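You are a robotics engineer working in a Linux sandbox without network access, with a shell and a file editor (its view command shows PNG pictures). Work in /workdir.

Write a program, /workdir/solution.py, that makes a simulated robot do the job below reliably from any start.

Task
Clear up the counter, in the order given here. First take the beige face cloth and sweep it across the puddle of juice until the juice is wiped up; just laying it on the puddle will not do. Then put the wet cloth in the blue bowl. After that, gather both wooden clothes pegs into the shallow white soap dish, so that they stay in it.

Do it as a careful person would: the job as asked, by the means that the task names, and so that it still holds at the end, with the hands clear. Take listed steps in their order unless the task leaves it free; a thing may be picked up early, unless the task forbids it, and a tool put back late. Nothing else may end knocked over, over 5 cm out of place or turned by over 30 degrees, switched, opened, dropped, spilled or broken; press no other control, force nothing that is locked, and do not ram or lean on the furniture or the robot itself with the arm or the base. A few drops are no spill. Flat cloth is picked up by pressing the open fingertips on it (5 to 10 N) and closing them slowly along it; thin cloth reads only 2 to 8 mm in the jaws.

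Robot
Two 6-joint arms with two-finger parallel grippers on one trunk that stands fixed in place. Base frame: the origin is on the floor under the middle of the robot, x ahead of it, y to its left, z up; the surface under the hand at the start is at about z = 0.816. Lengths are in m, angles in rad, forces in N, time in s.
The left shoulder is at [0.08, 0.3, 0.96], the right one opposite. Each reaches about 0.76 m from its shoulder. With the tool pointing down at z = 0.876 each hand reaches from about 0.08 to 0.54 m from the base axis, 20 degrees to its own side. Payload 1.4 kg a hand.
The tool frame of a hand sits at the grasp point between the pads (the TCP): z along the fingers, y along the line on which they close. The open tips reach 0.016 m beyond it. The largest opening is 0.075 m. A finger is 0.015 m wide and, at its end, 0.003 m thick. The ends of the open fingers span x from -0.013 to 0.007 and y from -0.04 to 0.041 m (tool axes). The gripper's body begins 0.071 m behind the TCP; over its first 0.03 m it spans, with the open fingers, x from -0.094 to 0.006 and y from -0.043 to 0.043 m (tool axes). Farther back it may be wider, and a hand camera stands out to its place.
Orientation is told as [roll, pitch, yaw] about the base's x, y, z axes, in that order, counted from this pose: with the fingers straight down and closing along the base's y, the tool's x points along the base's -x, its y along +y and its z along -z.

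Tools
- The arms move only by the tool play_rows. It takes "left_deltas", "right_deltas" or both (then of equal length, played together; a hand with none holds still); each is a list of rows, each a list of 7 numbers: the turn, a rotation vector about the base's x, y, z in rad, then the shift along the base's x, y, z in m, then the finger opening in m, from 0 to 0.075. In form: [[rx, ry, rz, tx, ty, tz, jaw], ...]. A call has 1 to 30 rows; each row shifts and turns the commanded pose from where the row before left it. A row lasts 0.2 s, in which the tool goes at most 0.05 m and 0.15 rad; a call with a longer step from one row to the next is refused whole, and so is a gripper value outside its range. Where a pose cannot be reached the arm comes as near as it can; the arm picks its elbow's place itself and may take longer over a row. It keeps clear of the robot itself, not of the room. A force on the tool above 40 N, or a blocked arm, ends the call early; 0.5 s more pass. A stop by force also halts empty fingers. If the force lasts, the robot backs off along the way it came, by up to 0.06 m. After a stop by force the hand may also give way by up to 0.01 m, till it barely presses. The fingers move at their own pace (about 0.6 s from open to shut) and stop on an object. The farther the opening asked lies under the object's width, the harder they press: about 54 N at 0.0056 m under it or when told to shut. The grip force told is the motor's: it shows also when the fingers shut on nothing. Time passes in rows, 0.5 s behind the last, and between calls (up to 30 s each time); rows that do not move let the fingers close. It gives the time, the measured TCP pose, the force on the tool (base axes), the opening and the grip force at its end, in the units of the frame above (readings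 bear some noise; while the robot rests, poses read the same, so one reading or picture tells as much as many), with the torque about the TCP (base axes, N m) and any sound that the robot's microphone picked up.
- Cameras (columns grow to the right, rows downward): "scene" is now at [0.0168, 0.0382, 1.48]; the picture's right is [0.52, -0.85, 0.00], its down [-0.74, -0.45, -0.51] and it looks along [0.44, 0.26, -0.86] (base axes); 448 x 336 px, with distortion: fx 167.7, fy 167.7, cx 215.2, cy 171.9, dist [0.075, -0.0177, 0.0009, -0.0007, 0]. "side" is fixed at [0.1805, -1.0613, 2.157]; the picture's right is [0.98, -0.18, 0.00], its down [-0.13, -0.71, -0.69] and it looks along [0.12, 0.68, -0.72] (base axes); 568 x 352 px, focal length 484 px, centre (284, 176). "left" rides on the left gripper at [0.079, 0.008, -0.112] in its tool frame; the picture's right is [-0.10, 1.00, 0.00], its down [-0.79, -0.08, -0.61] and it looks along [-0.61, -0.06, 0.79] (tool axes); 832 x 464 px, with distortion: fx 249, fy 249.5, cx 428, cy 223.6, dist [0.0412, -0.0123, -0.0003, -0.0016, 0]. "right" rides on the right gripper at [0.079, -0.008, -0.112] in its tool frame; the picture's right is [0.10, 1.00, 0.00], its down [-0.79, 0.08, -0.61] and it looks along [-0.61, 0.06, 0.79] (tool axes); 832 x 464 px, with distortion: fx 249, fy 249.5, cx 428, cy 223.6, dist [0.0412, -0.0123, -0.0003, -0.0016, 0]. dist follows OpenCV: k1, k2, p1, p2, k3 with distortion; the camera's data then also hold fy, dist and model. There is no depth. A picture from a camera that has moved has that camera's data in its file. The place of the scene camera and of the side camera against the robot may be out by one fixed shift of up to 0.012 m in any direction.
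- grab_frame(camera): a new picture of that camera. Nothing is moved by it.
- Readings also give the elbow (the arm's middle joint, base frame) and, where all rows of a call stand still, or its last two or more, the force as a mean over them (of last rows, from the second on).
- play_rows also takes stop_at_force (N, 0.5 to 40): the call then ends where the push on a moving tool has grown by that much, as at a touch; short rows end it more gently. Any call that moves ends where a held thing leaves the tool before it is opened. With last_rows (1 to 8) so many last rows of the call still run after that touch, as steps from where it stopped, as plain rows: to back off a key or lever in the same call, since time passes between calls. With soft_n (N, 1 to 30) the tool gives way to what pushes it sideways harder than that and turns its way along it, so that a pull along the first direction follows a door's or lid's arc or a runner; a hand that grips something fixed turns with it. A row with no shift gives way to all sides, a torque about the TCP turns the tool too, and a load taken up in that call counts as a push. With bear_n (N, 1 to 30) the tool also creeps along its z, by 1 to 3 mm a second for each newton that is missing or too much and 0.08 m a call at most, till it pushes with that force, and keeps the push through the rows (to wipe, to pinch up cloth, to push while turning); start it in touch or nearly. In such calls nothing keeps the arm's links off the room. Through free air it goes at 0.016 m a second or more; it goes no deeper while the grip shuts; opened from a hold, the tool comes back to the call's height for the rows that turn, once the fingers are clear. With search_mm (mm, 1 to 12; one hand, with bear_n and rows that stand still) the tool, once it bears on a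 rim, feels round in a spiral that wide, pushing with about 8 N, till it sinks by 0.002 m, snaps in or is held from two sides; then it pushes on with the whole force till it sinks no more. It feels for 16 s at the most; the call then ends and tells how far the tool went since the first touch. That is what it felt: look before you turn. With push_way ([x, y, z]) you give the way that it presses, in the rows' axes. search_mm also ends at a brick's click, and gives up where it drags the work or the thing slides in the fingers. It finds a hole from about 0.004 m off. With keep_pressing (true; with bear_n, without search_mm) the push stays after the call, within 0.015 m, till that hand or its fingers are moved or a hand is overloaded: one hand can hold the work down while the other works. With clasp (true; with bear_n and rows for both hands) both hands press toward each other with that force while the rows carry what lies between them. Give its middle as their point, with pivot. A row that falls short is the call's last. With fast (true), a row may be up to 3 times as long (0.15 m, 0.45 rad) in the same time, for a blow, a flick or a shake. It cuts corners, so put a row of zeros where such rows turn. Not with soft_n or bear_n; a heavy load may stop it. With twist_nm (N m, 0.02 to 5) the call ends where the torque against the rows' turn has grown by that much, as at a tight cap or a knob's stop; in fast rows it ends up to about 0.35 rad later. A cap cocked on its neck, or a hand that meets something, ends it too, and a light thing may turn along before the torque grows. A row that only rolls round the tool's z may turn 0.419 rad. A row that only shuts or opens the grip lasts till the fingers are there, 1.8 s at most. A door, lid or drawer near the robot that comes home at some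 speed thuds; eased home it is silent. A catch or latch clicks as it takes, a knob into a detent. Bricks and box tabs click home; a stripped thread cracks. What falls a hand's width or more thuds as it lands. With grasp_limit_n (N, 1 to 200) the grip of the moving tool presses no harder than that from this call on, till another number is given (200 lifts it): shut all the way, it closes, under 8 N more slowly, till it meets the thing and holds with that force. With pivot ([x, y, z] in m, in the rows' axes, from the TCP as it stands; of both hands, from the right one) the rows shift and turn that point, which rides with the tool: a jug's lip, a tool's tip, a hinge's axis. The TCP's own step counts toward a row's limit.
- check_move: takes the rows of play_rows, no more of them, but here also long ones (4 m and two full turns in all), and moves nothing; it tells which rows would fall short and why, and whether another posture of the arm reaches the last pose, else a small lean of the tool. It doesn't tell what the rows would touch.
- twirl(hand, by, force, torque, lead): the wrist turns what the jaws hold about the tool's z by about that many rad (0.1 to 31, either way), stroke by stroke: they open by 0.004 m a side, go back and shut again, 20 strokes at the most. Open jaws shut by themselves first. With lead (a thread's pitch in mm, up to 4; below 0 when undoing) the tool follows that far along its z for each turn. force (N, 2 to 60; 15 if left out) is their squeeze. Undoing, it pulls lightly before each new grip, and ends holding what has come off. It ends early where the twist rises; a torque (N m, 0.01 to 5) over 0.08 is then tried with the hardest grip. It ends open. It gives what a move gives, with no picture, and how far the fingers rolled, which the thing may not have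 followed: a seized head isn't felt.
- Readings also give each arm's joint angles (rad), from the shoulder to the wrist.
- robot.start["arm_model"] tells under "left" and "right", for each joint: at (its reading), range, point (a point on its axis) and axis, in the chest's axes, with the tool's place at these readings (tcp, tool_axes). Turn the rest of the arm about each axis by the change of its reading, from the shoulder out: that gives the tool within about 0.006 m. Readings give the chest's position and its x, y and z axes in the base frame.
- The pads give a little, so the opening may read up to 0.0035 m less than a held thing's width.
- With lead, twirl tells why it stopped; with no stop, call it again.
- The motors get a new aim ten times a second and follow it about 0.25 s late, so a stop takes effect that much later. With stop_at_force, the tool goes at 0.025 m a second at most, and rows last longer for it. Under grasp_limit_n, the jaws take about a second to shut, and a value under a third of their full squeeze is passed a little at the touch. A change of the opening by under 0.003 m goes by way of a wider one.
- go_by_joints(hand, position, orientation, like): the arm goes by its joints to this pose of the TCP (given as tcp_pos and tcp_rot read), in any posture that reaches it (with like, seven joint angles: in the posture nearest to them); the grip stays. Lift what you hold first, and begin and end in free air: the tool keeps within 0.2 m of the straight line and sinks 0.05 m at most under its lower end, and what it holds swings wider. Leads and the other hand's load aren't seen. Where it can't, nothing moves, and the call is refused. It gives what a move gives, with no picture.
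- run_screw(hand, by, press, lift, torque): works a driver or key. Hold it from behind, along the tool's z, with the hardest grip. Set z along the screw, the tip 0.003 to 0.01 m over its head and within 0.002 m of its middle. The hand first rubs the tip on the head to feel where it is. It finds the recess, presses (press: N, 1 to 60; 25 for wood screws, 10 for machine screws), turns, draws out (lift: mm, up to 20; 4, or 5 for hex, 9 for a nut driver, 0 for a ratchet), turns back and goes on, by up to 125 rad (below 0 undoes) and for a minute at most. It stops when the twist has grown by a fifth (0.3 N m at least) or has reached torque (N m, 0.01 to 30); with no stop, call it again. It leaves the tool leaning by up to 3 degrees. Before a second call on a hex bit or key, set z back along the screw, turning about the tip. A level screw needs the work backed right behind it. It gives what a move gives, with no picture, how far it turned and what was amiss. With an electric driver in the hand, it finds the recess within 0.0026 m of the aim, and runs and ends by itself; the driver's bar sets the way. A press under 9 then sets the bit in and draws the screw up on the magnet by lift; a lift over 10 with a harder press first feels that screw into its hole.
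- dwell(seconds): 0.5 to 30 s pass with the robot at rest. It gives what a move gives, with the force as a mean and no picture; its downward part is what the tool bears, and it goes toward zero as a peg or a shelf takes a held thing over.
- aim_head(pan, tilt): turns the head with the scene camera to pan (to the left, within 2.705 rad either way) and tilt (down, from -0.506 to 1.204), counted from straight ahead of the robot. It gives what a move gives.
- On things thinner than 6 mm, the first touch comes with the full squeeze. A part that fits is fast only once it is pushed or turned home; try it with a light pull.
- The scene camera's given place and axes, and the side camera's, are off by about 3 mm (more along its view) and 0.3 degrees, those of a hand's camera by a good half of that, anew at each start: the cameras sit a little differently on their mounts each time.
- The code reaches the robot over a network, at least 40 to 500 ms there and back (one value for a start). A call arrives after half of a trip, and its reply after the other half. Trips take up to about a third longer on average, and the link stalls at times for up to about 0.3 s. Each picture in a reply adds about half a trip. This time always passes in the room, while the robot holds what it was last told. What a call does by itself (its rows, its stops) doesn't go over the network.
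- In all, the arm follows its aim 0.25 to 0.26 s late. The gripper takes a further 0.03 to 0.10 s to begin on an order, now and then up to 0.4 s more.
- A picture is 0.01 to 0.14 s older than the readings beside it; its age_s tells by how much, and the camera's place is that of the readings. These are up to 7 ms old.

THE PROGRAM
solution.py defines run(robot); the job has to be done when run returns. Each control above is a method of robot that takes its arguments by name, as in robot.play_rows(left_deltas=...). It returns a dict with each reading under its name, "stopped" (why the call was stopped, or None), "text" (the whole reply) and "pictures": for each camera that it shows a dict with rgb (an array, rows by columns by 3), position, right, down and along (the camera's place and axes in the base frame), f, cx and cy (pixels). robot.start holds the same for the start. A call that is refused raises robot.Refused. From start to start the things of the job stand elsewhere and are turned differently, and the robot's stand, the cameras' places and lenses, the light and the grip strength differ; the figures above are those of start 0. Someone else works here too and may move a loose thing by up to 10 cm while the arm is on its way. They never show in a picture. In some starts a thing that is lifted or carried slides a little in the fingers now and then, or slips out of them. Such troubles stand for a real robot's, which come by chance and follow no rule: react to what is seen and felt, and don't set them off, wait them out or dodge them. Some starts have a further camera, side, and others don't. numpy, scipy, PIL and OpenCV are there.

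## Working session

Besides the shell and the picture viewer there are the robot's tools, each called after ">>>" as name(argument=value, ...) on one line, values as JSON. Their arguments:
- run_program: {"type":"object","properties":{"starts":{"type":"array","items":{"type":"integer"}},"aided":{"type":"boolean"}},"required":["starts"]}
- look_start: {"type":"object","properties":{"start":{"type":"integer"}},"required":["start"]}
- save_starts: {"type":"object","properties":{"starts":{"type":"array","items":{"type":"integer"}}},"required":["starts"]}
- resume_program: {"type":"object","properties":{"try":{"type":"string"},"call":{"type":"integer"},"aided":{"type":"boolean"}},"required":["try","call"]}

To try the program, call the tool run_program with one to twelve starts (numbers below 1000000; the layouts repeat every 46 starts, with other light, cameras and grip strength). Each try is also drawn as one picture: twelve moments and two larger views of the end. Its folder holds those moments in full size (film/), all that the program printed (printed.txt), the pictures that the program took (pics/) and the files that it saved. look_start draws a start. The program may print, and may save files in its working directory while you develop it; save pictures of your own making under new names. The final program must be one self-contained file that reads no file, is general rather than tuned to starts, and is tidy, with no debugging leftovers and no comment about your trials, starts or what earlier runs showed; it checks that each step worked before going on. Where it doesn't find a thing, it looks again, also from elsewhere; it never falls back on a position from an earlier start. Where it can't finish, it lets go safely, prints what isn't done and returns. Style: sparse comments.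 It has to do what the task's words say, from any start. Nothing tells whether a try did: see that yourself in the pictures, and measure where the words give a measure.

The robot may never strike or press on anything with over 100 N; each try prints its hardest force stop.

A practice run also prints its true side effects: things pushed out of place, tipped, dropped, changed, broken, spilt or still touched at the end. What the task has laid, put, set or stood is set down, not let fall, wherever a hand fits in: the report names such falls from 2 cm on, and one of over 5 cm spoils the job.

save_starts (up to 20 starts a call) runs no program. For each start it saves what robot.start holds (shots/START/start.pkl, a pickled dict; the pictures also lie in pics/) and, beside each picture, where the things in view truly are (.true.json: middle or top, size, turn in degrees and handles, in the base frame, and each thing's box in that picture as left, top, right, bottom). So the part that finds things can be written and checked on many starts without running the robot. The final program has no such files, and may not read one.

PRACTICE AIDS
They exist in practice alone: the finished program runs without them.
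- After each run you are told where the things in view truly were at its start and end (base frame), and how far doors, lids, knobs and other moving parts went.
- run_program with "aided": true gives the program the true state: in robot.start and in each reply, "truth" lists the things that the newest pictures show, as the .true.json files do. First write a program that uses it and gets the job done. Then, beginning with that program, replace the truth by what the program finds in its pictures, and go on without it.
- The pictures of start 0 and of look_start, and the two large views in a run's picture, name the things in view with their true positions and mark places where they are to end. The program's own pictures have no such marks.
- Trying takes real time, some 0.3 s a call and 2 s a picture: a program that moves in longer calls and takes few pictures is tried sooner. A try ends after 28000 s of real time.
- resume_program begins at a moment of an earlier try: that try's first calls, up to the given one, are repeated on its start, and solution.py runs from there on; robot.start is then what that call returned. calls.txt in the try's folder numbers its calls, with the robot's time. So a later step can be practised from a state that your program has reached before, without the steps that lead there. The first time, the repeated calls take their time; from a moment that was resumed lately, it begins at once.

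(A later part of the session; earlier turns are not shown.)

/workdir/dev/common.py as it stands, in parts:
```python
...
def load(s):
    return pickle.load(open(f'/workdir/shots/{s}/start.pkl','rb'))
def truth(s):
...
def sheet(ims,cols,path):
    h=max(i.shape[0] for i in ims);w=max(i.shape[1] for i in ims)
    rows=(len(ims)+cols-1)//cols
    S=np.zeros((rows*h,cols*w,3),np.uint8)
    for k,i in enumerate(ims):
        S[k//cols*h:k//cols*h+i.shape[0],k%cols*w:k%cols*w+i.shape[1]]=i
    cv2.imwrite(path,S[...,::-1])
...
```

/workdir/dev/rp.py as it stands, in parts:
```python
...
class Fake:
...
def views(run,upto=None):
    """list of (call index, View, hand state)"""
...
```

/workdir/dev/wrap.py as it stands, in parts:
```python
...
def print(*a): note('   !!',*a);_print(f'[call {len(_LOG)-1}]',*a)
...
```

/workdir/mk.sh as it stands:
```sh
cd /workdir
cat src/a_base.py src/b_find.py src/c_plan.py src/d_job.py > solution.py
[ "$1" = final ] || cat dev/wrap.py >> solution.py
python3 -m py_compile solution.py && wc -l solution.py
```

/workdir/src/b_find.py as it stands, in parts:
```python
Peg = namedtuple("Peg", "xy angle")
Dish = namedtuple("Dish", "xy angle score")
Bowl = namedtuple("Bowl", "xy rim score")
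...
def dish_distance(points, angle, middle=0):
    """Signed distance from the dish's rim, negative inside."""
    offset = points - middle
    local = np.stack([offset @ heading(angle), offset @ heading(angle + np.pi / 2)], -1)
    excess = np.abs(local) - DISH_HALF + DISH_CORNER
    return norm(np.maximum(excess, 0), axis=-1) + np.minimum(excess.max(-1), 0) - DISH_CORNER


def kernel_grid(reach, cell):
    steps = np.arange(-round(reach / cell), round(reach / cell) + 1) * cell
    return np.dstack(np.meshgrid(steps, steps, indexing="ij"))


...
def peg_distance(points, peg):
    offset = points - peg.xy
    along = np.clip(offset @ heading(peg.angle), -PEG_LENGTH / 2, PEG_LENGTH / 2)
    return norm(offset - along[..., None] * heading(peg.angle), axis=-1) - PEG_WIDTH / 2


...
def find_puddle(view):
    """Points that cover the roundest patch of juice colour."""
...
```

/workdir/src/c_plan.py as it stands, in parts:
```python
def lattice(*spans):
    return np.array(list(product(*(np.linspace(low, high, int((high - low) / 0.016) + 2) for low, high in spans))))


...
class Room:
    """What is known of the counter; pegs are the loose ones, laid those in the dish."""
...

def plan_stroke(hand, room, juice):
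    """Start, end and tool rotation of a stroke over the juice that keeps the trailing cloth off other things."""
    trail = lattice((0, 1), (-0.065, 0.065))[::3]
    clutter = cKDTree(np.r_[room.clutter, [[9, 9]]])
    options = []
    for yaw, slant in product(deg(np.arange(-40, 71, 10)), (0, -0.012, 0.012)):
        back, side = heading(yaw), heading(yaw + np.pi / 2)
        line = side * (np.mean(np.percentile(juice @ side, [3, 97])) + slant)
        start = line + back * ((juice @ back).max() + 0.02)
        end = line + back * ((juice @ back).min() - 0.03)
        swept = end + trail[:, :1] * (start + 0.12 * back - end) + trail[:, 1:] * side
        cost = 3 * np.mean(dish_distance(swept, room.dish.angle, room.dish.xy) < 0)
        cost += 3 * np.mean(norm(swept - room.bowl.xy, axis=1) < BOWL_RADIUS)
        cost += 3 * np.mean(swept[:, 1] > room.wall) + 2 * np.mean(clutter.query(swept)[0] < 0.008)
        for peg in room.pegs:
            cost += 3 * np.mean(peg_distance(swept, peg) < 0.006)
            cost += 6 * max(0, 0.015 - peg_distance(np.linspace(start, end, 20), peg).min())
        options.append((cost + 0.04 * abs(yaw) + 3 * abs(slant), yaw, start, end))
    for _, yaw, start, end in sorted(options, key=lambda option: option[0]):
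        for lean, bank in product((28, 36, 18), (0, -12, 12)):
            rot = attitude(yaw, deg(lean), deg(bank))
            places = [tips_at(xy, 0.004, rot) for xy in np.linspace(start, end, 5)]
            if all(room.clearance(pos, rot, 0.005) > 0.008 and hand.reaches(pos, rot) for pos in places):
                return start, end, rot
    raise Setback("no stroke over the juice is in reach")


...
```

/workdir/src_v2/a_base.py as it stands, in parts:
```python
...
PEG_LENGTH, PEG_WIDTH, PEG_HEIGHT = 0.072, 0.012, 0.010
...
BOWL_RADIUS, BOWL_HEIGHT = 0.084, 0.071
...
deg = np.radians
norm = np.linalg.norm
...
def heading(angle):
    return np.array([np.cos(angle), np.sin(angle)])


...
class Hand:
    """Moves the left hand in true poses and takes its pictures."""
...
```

View /workdir/dev/a.png

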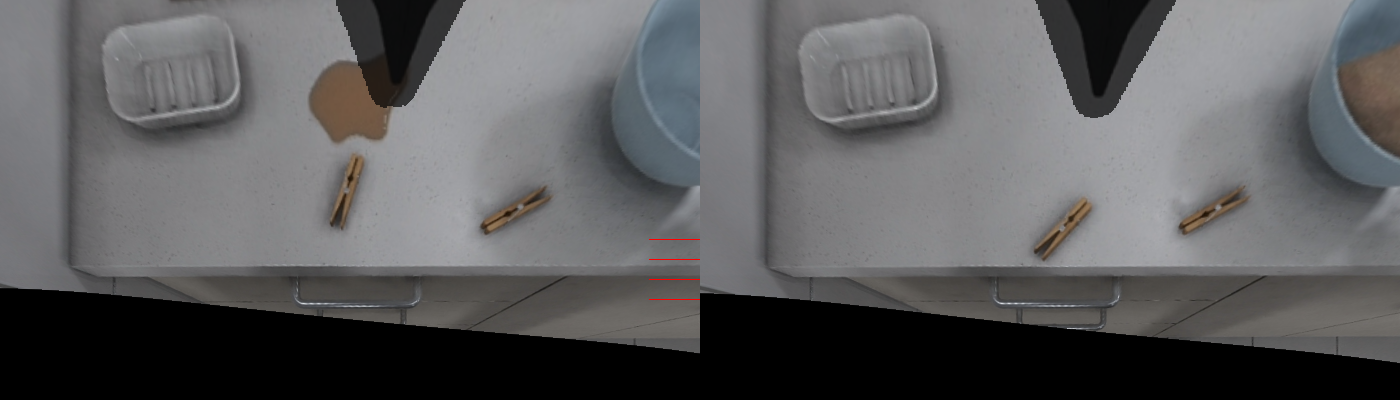

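```bash
cd /workdir/dev; cat t3.py; ls; python3 -c "
from common import *
print(truth(22))"
```

```text
from rp import *
from common import load
import time
V=cached('012');pud0=find_puddle(V['012_start47'][1])-[.715,.278]
def ang(rot):
    z=rot[:,2];x=-rot[:,0];yaw=np.arctan2(x[1],x[0]);h=turn(-yaw*UP)@z
    return '%4d/%3d/%3d'%(np.degrees(yaw),np.degrees(np.arctan2(h[0],-h[2])),np.degrees(np.arctan2(h[1],-h[2])))
def go(h,room,pos,rot,height):
    c=plan_route(h,room,pos,rot,height,.03);g=min(room.clearance(*p,h.jaw) for p in c)
    h.target,h.target_rot=c[-1];return '(%d z%.2f g%d)'%(len(c),max(p[2] for p,_ in c)-COUNTER,g*1e3)
for s in range(int(sys.argv[1]),int(sys.argv[2])):
    r=Fake();r.start=load(s);h=Hand(r);t=truth0(s);room=Room();c=np.array(t['face cloth'][0]['centre'][:2])
    room.wall=c[1]+.2;d=t['soap dish'][0];room.dish=Dish(np.array(d['centre'][:2]),deg(d['yaw']),1);room.bowl=Bowl(np.array(t['small plastic bowl'][0]['centre'][:2]),1)
    room.pegs=[Peg(np.array(p['centre'][:2]),deg(p['yaw'])) for p in t['clothes peg']]
    room.clutter=lattice((-.085,.015),(-.22,-.18))+c
    t0=time.time();out=[s]
    try:
        plan=V['012_start47'][1].plan(.003);plan.seen[:]=True;m=np.zeros(plan.seen.shape,np.uint8)
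        cv2.fillConvexPoly(m,np.array([px(plan,q[:2]) for q in t['face cloth'][0]['corners']]),1)
        spot,rot=plan_pinch(h,room,Cloth(plan,m>0));out+=['P',(spot-c).round(3),ang(rot)]
        a,b,rot=plan_stroke(h,room,pud0+c);out+=['S',ang(rot)]
        yaw=h.arm.bearing(room.bowl.xy);out+=['B',ang(h.leaned(at(room.bowl.xy-.025*heading(yaw),.32),attitude(yaw,deg(20))))]
        for k in range(2):
            go(h,room,np.array([.39,.2,1.08]),attitude(0,deg(22)),.14)
            peg=room.pegs[0];yaw,hold,op=plan_grip(h,room,peg);rot=turn(yaw*UP)@hold;h.jaw=op
            out+=['G',ang(rot),go(h,room,tips_at(peg.xy,.045,rot,op),rot,.12)];room.pegs.pop(0);h.jaw=0
            cost,spot,rot=plan_drop(h,room,hold);x=rot@hold.T@[1,0,0];a=np.arctan2(x[1],x[0])
            out+=['D%3d'%cost,ang(rot),go(h,room,tips_at(spot,.045,rot),rot,.062)];room.laid.append(Peg(spot,a))
        go(h,room,np.array([.32,.22,1.04]),attitude(0,deg(12)),.14)
    except Setback as e: out.append(e)
    print(*out,'%.1fs'%(time.time()-t0))
a.png
b.png
b2.py
b3.py
bv.py
bw.py
campose.py
col.py
common.py
deep.py
e1.py
e2.py
e3.py
e4.py
e5.py
e6.py
e7.py
e8.py
hv.py
j2.py
jl.py
kin.py
lag.py
left.png
lib0.py
m2.py
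manh.py
nt.sh
pm.py
rp.py
s2.py
sh.py
side.png
summ.py
t1.py
t10.py
t11.py
t12.py
t13.py
t14.py
t15.py
t2.py
t3.py
t4.py
t5.py
t6.py
t7.py
t8.py
t9.py
tr.py
wrap.py
{'clothes peg': [{'name': 'clothes peg', 'centre': [0.383, 0.081, 0.821], 'size': [0.072, 0.012, 0.01], 'yaw': 119.0, 'tilt': 0, 'foot_top_z': [0.816, 0.826], 'box': [101, 115, 172, 180]}, {'name': 'clothes peg', 'centre': [0.402, 0.248, 0.821], 'size': [0.072, 0.012, 0.01], 'yaw': -18.0, 'tilt': 0, 'foot_top_z': [0.816, 0.826], 'box': [351, 115, 378, 204]}], 'face cloth': [{'name': 'face cloth', 'centre': [0.715, 0.328, 0.82], 'corners': [[0.833, 0.232, 0.819], [0.817, 0.44, 0.819], [0.598, 0.427, 0.819], [0.615, 0.212, 0.819]], 'top_z': 0.832, 'box': [372, 301, 506, 340]}], 'left cupboard door': [{'name': 'left cupboard door', 'centre': [0.359, -0.241, 0.443], 'handles': [[0.315, -0.403, 0.62]], 'moves': 'turns', 'axis': [0.0, 0.0, -1.0], 'pivot': [0.35, -0.036, 0.4], 'now': 0.0, 'shut_open': [0.0, 95.0], 'box': [-21, 28, 317, 75]}], 'nail brush': [{'name': 'nail brush', 'centre': [0.68, 0.13, 0.833], 'size': [0.095, 0.036, 0.034], 'yaw': -5.0, 'tilt': 0, 'foot_top_z': [0.816, 0.85]}], 'small plastic bowl': [{'name': 'small plastic bowl', 'centre': [0.465, -0.069, 0.852], 'size': [0.17, 0.166, 0.071], 'yaw': -98.0, 'tilt': 0, 'foot_top_z': [0.816, 0.887], 'box': [-28, 184, 131, 338]}], 'soap dish': [{'name': 'soap dish', 'centre': [0.508, 0.412, 0.828], 'size': [0.125, 0.09, 0.024], 'yaw': 98.0, 'tilt': 0, 'foot_top_z': [0.816, 0.84], 'box': [484, 222, 630, 299]}], 'sponge': [{'name': 'sponge', 'centre': [0.68, 0.02, 0.832], 'corners': [[0.729, 0.042, 0.819], [0.641, 0.057, 0.819], [0.631, -0.002, 0.833], [0.719, -0.017, 0.845]], 'top_z': 0.848, 'box': [210, 314, 281, 366]}], 'top towel drawer': [{'name': 'top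 towel drawer', 'centre': [0.543, 0.244, 0.657], 'handles': [[0.315, 0.244, 0.72]], 'moves': 'slides', 'axis': [-1.0, 0.0, 0.0], 'now': 0.0, 'shut_open': [0.0, 0.4], 'box': [265, -4, 463, 51]}]}
```

```bash
cd /workdir/dev; cat > st.py <<'E'
# draw stroke plans for all layouts
from rp import *
from common import load
vs=views('016_start47',8);pud0=find_puddle(vs[2])-[.715,.278]
ims=[];K=620
for s in range(46):
    r=Fake();r.start=load(s);h=Hand(r);t=truth0(s);room=Room();c=np.array(t['face cloth'][0]['centre'][:2])
    room.wall=c[1]+.2;d=t['soap dish'][0];room.dish=Dish(np.array(d['centre'][:2]),deg(d['yaw']),1);room.bowl=Bowl(np.array(t['small plastic bowl'][0]['centre'][:2]),.071,1)
    room.pegs=[Peg(np.array(p['centre'][:2]),deg(p['yaw'])) for p in t['clothes peg']]
    room.clutter=lattice((-.085,.015),(-.22,-.18))+c
    P=lambda q:(int((c[1]+.2-q[1])*K*.75+0),int((c[0]-.02-q[0])*K*.75))
    im=np.full((190,230,3),200,np.uint8);k=K*.75
    for q in (pud0+c)[::4]: cv2.circle(im,P(q),1,(200,120,40),-1)
    cv2.circle(im,P(room.bowl.xy),int(.084*k),(60,90,200),1)
    g=room.dish.xy+kernel_grid(.08,.003).reshape(-1,2)
    for q in g[np.abs(dish_distance(g,room.dish.angle,room.dish.xy))<.002]: cv2.circle(im,P(q),0,(255,255,255),-1)
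    for q in room.clutter: cv2.circle(im,P(q),1,(0,120,0),-1)
    for p in room.pegs: cv2.line(im,P(p.xy-.036*heading(p.angle)),P(p.xy+.036*heading(p.angle)),(110,50,0),4)
    e=c[0]-.382;cv2.line(im,P((e,1)),P((e,-1)),(0,0,0),1)
    a,b,rot=plan_stroke(h,room,pud0+c);cv2.arrowedLine(im,P(a),P(b),(255,0,0),2)
    cv2.putText(im,str(s+46),(3,14),0,.45,(0,0,0),1);im[:,-1]=0;im[-1]=0;ims.append(im)
sheet(ims,8,'a.png')
E
python3 st.py
```

```text
(no output)
```

View /workdir/dev/a.png

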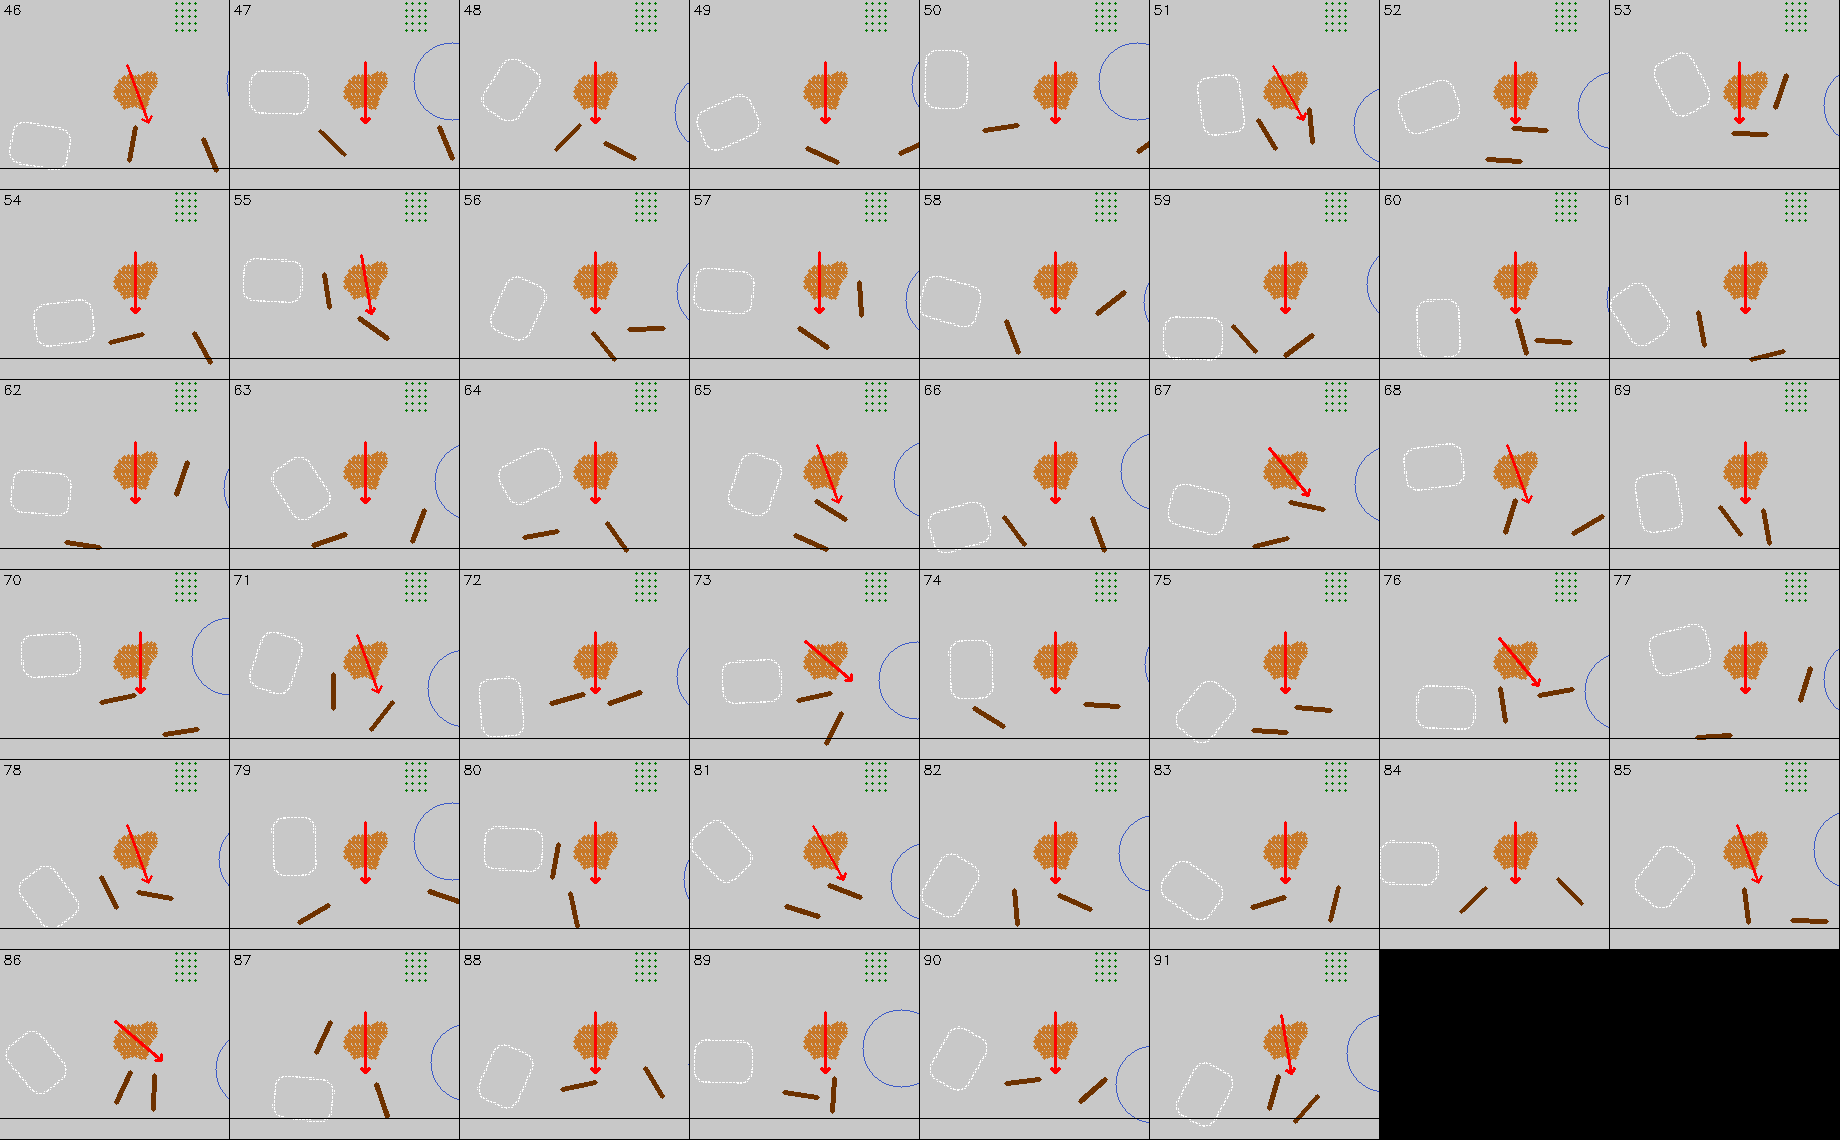

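```bash
cd /workdir; python3 - <<'E'
C='src/c_plan.py'
s=open(C).read();a=s.index('def plan_stroke');b=s.index('    for _, yaw, start, end in sorted(options')
s=s[:a]+'''def nudge(peg, end, yaw):
    """How far a stroke that ends there would push the peg toward the counter's front edge."""
    spine = peg.xy + np.outer(np.linspace(-0.5, 0.5, 7), PEG_LENGTH * heading(peg.angle)) - end
    ahead, beside = spine @ heading(yaw), np.abs(spine @ heading(yaw + np.pi / 2))
    return np.cos(yaw) * np.max(np.clip(ahead + 0.025, 0, 0.05) * np.clip(2 - beside / 0.03, 0, 1))


def plan_stroke(hand, room, juice):
    """Start, end and tool rotation of a stroke over the juice that keeps the trailing cloth off other things."""
    trail = lattice((0, 1), (-0.065, 0.065))[::3]
    clutter = cKDTree(np.r_[room.clutter, [[9, 9]]])
    options = []
    for yaw, slant in product(deg(np.arange(-90, 91, 10)), (0, -0.012, 0.012)):
        back, side = heading(yaw), heading(yaw + np.pi / 2)
        line = side * (np.mean(np.percentile(juice @ side, [3, 97])) + slant)
        start = line + back * ((juice @ back).max() + 0.02)
        end = line + back * ((juice @ back).min() - 0.03)
        front = end - 0.025 * back
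        swept = front + trail[:, :1] * (start + 0.12 * back - front) + trail[:, 1:] * side
        cost = 4 * np.mean(dish_distance(swept, room.dish.angle, room.dish.xy) < 0)
        cost += 4 * np.mean(norm(swept - room.bowl.xy, axis=1) < BOWL_RADIUS)
        cost += 4 * np.mean(swept[:, 1] > room.wall) + 2 * np.mean(clutter.query(swept)[0] < 0.008)
        for peg in room.pegs:
            cost += 3 * np.mean(peg_distance(swept, peg) < 0.006) + 10 * nudge(peg, end, yaw)
            cost += 6 * max(0, 0.015 - peg_distance(np.linspace(start, end, 20), peg).min())
        options.append((cost + 0.08 * abs(yaw) + 3 * abs(slant), yaw, start, end))
'''+s[b:]
open(C,'w').write(s)
E
cd dev; python3 st.py
```

```text
(no output)
```

View /workdir/dev/a.png

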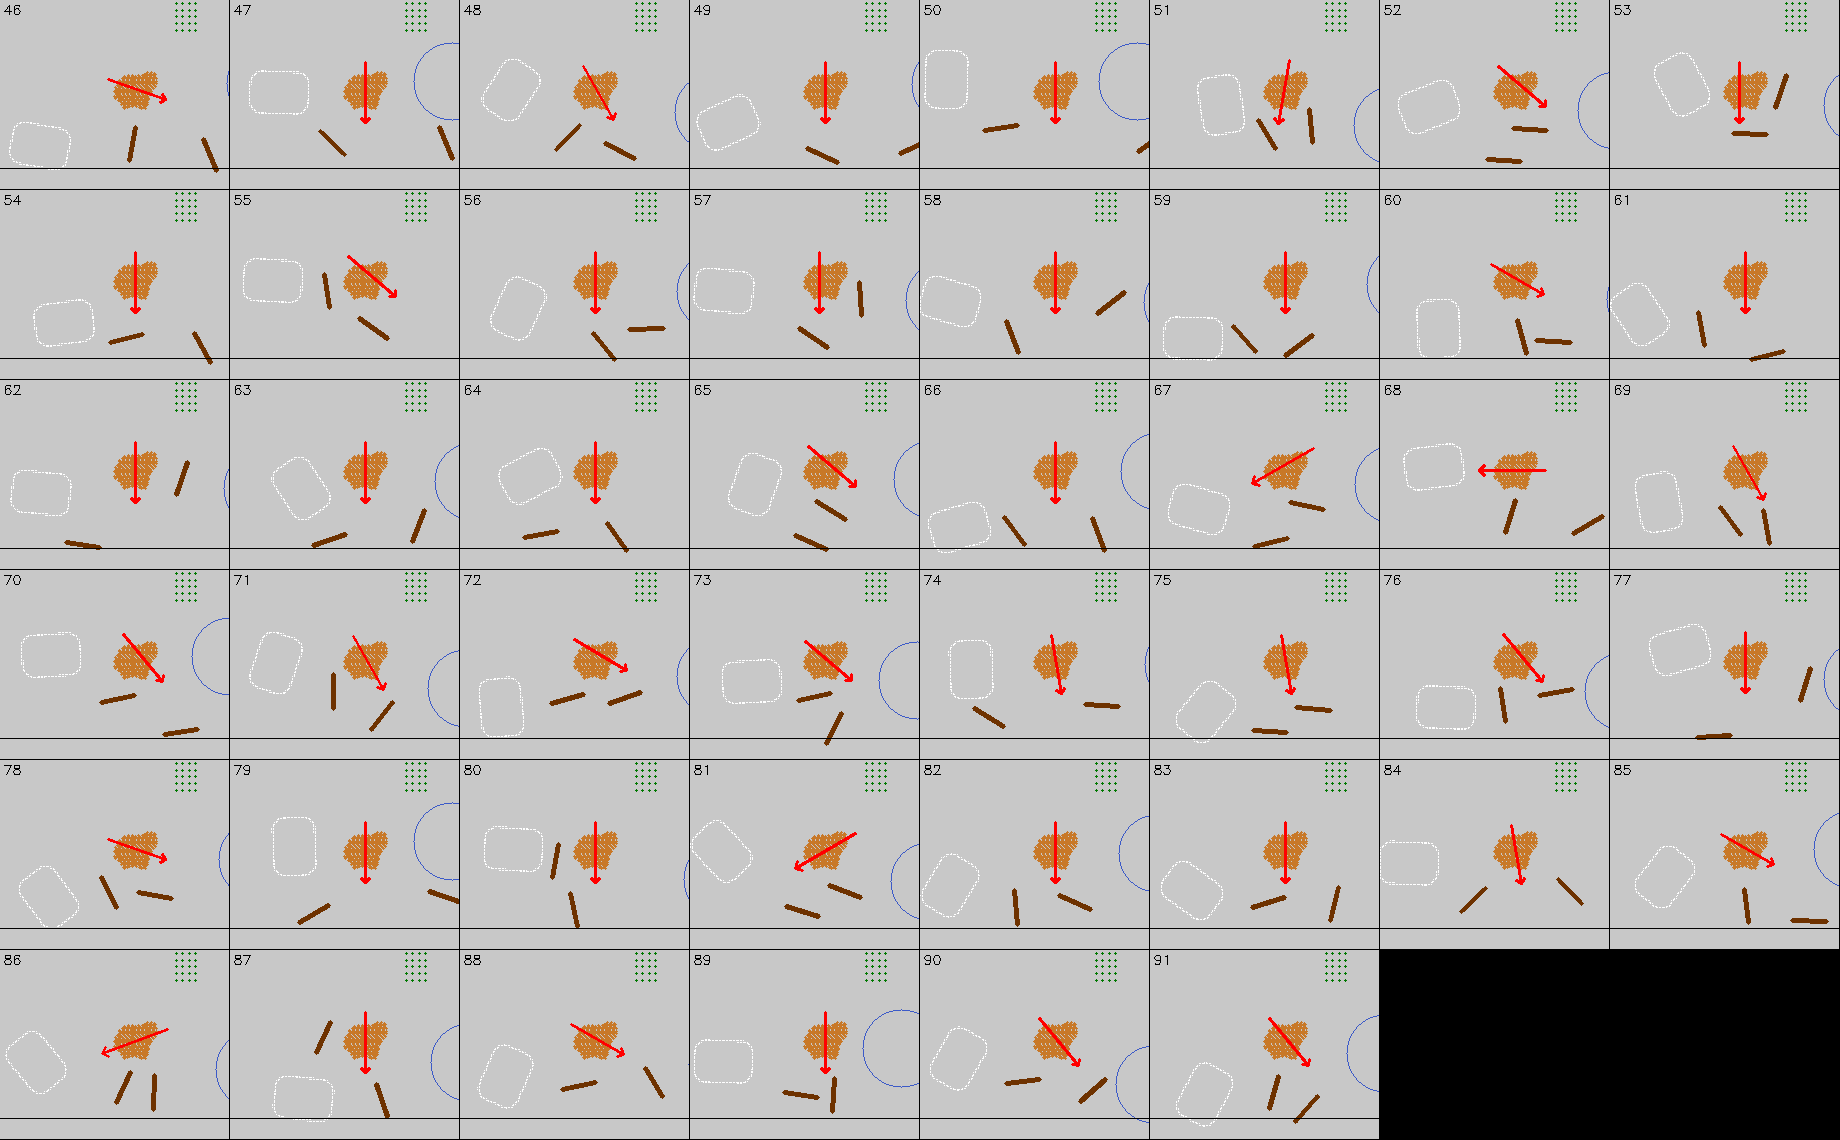

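```bash
cd /workdir; sh mk.sh; cat > dev/sm.sh <<'E'
# usage: sm.sh prefix
for d in $(ls -d /workdir/runs/$1*); do echo "== $(basename $d)"; grep -h "overhang\|!!\|= survey\|juice_left" -A0 $d/notes.txt >/dev/null
awk '/juice_left/ && /grab_frame/ {j=1} /# find_juice/ && j {printf "J%s%s ",$3,$4; j=0} /# find_overhang/ {printf "O:%s ",$3} /!!/ {$1="";printf "\n  !!%s\n",substr($0,1,110)} /= survey/ {printf "[in %s w %s] ",$4,$6} /pinch\/set_jaw/ {for(i=1;i<=NF;i++) if($i=="jaw") p=$(i+1)"/"$(i+2)} /pinch\/shift/ {printf "P%s ",p}' $d/notes.txt; echo; done
E
```

```text
1133 solution.py
```

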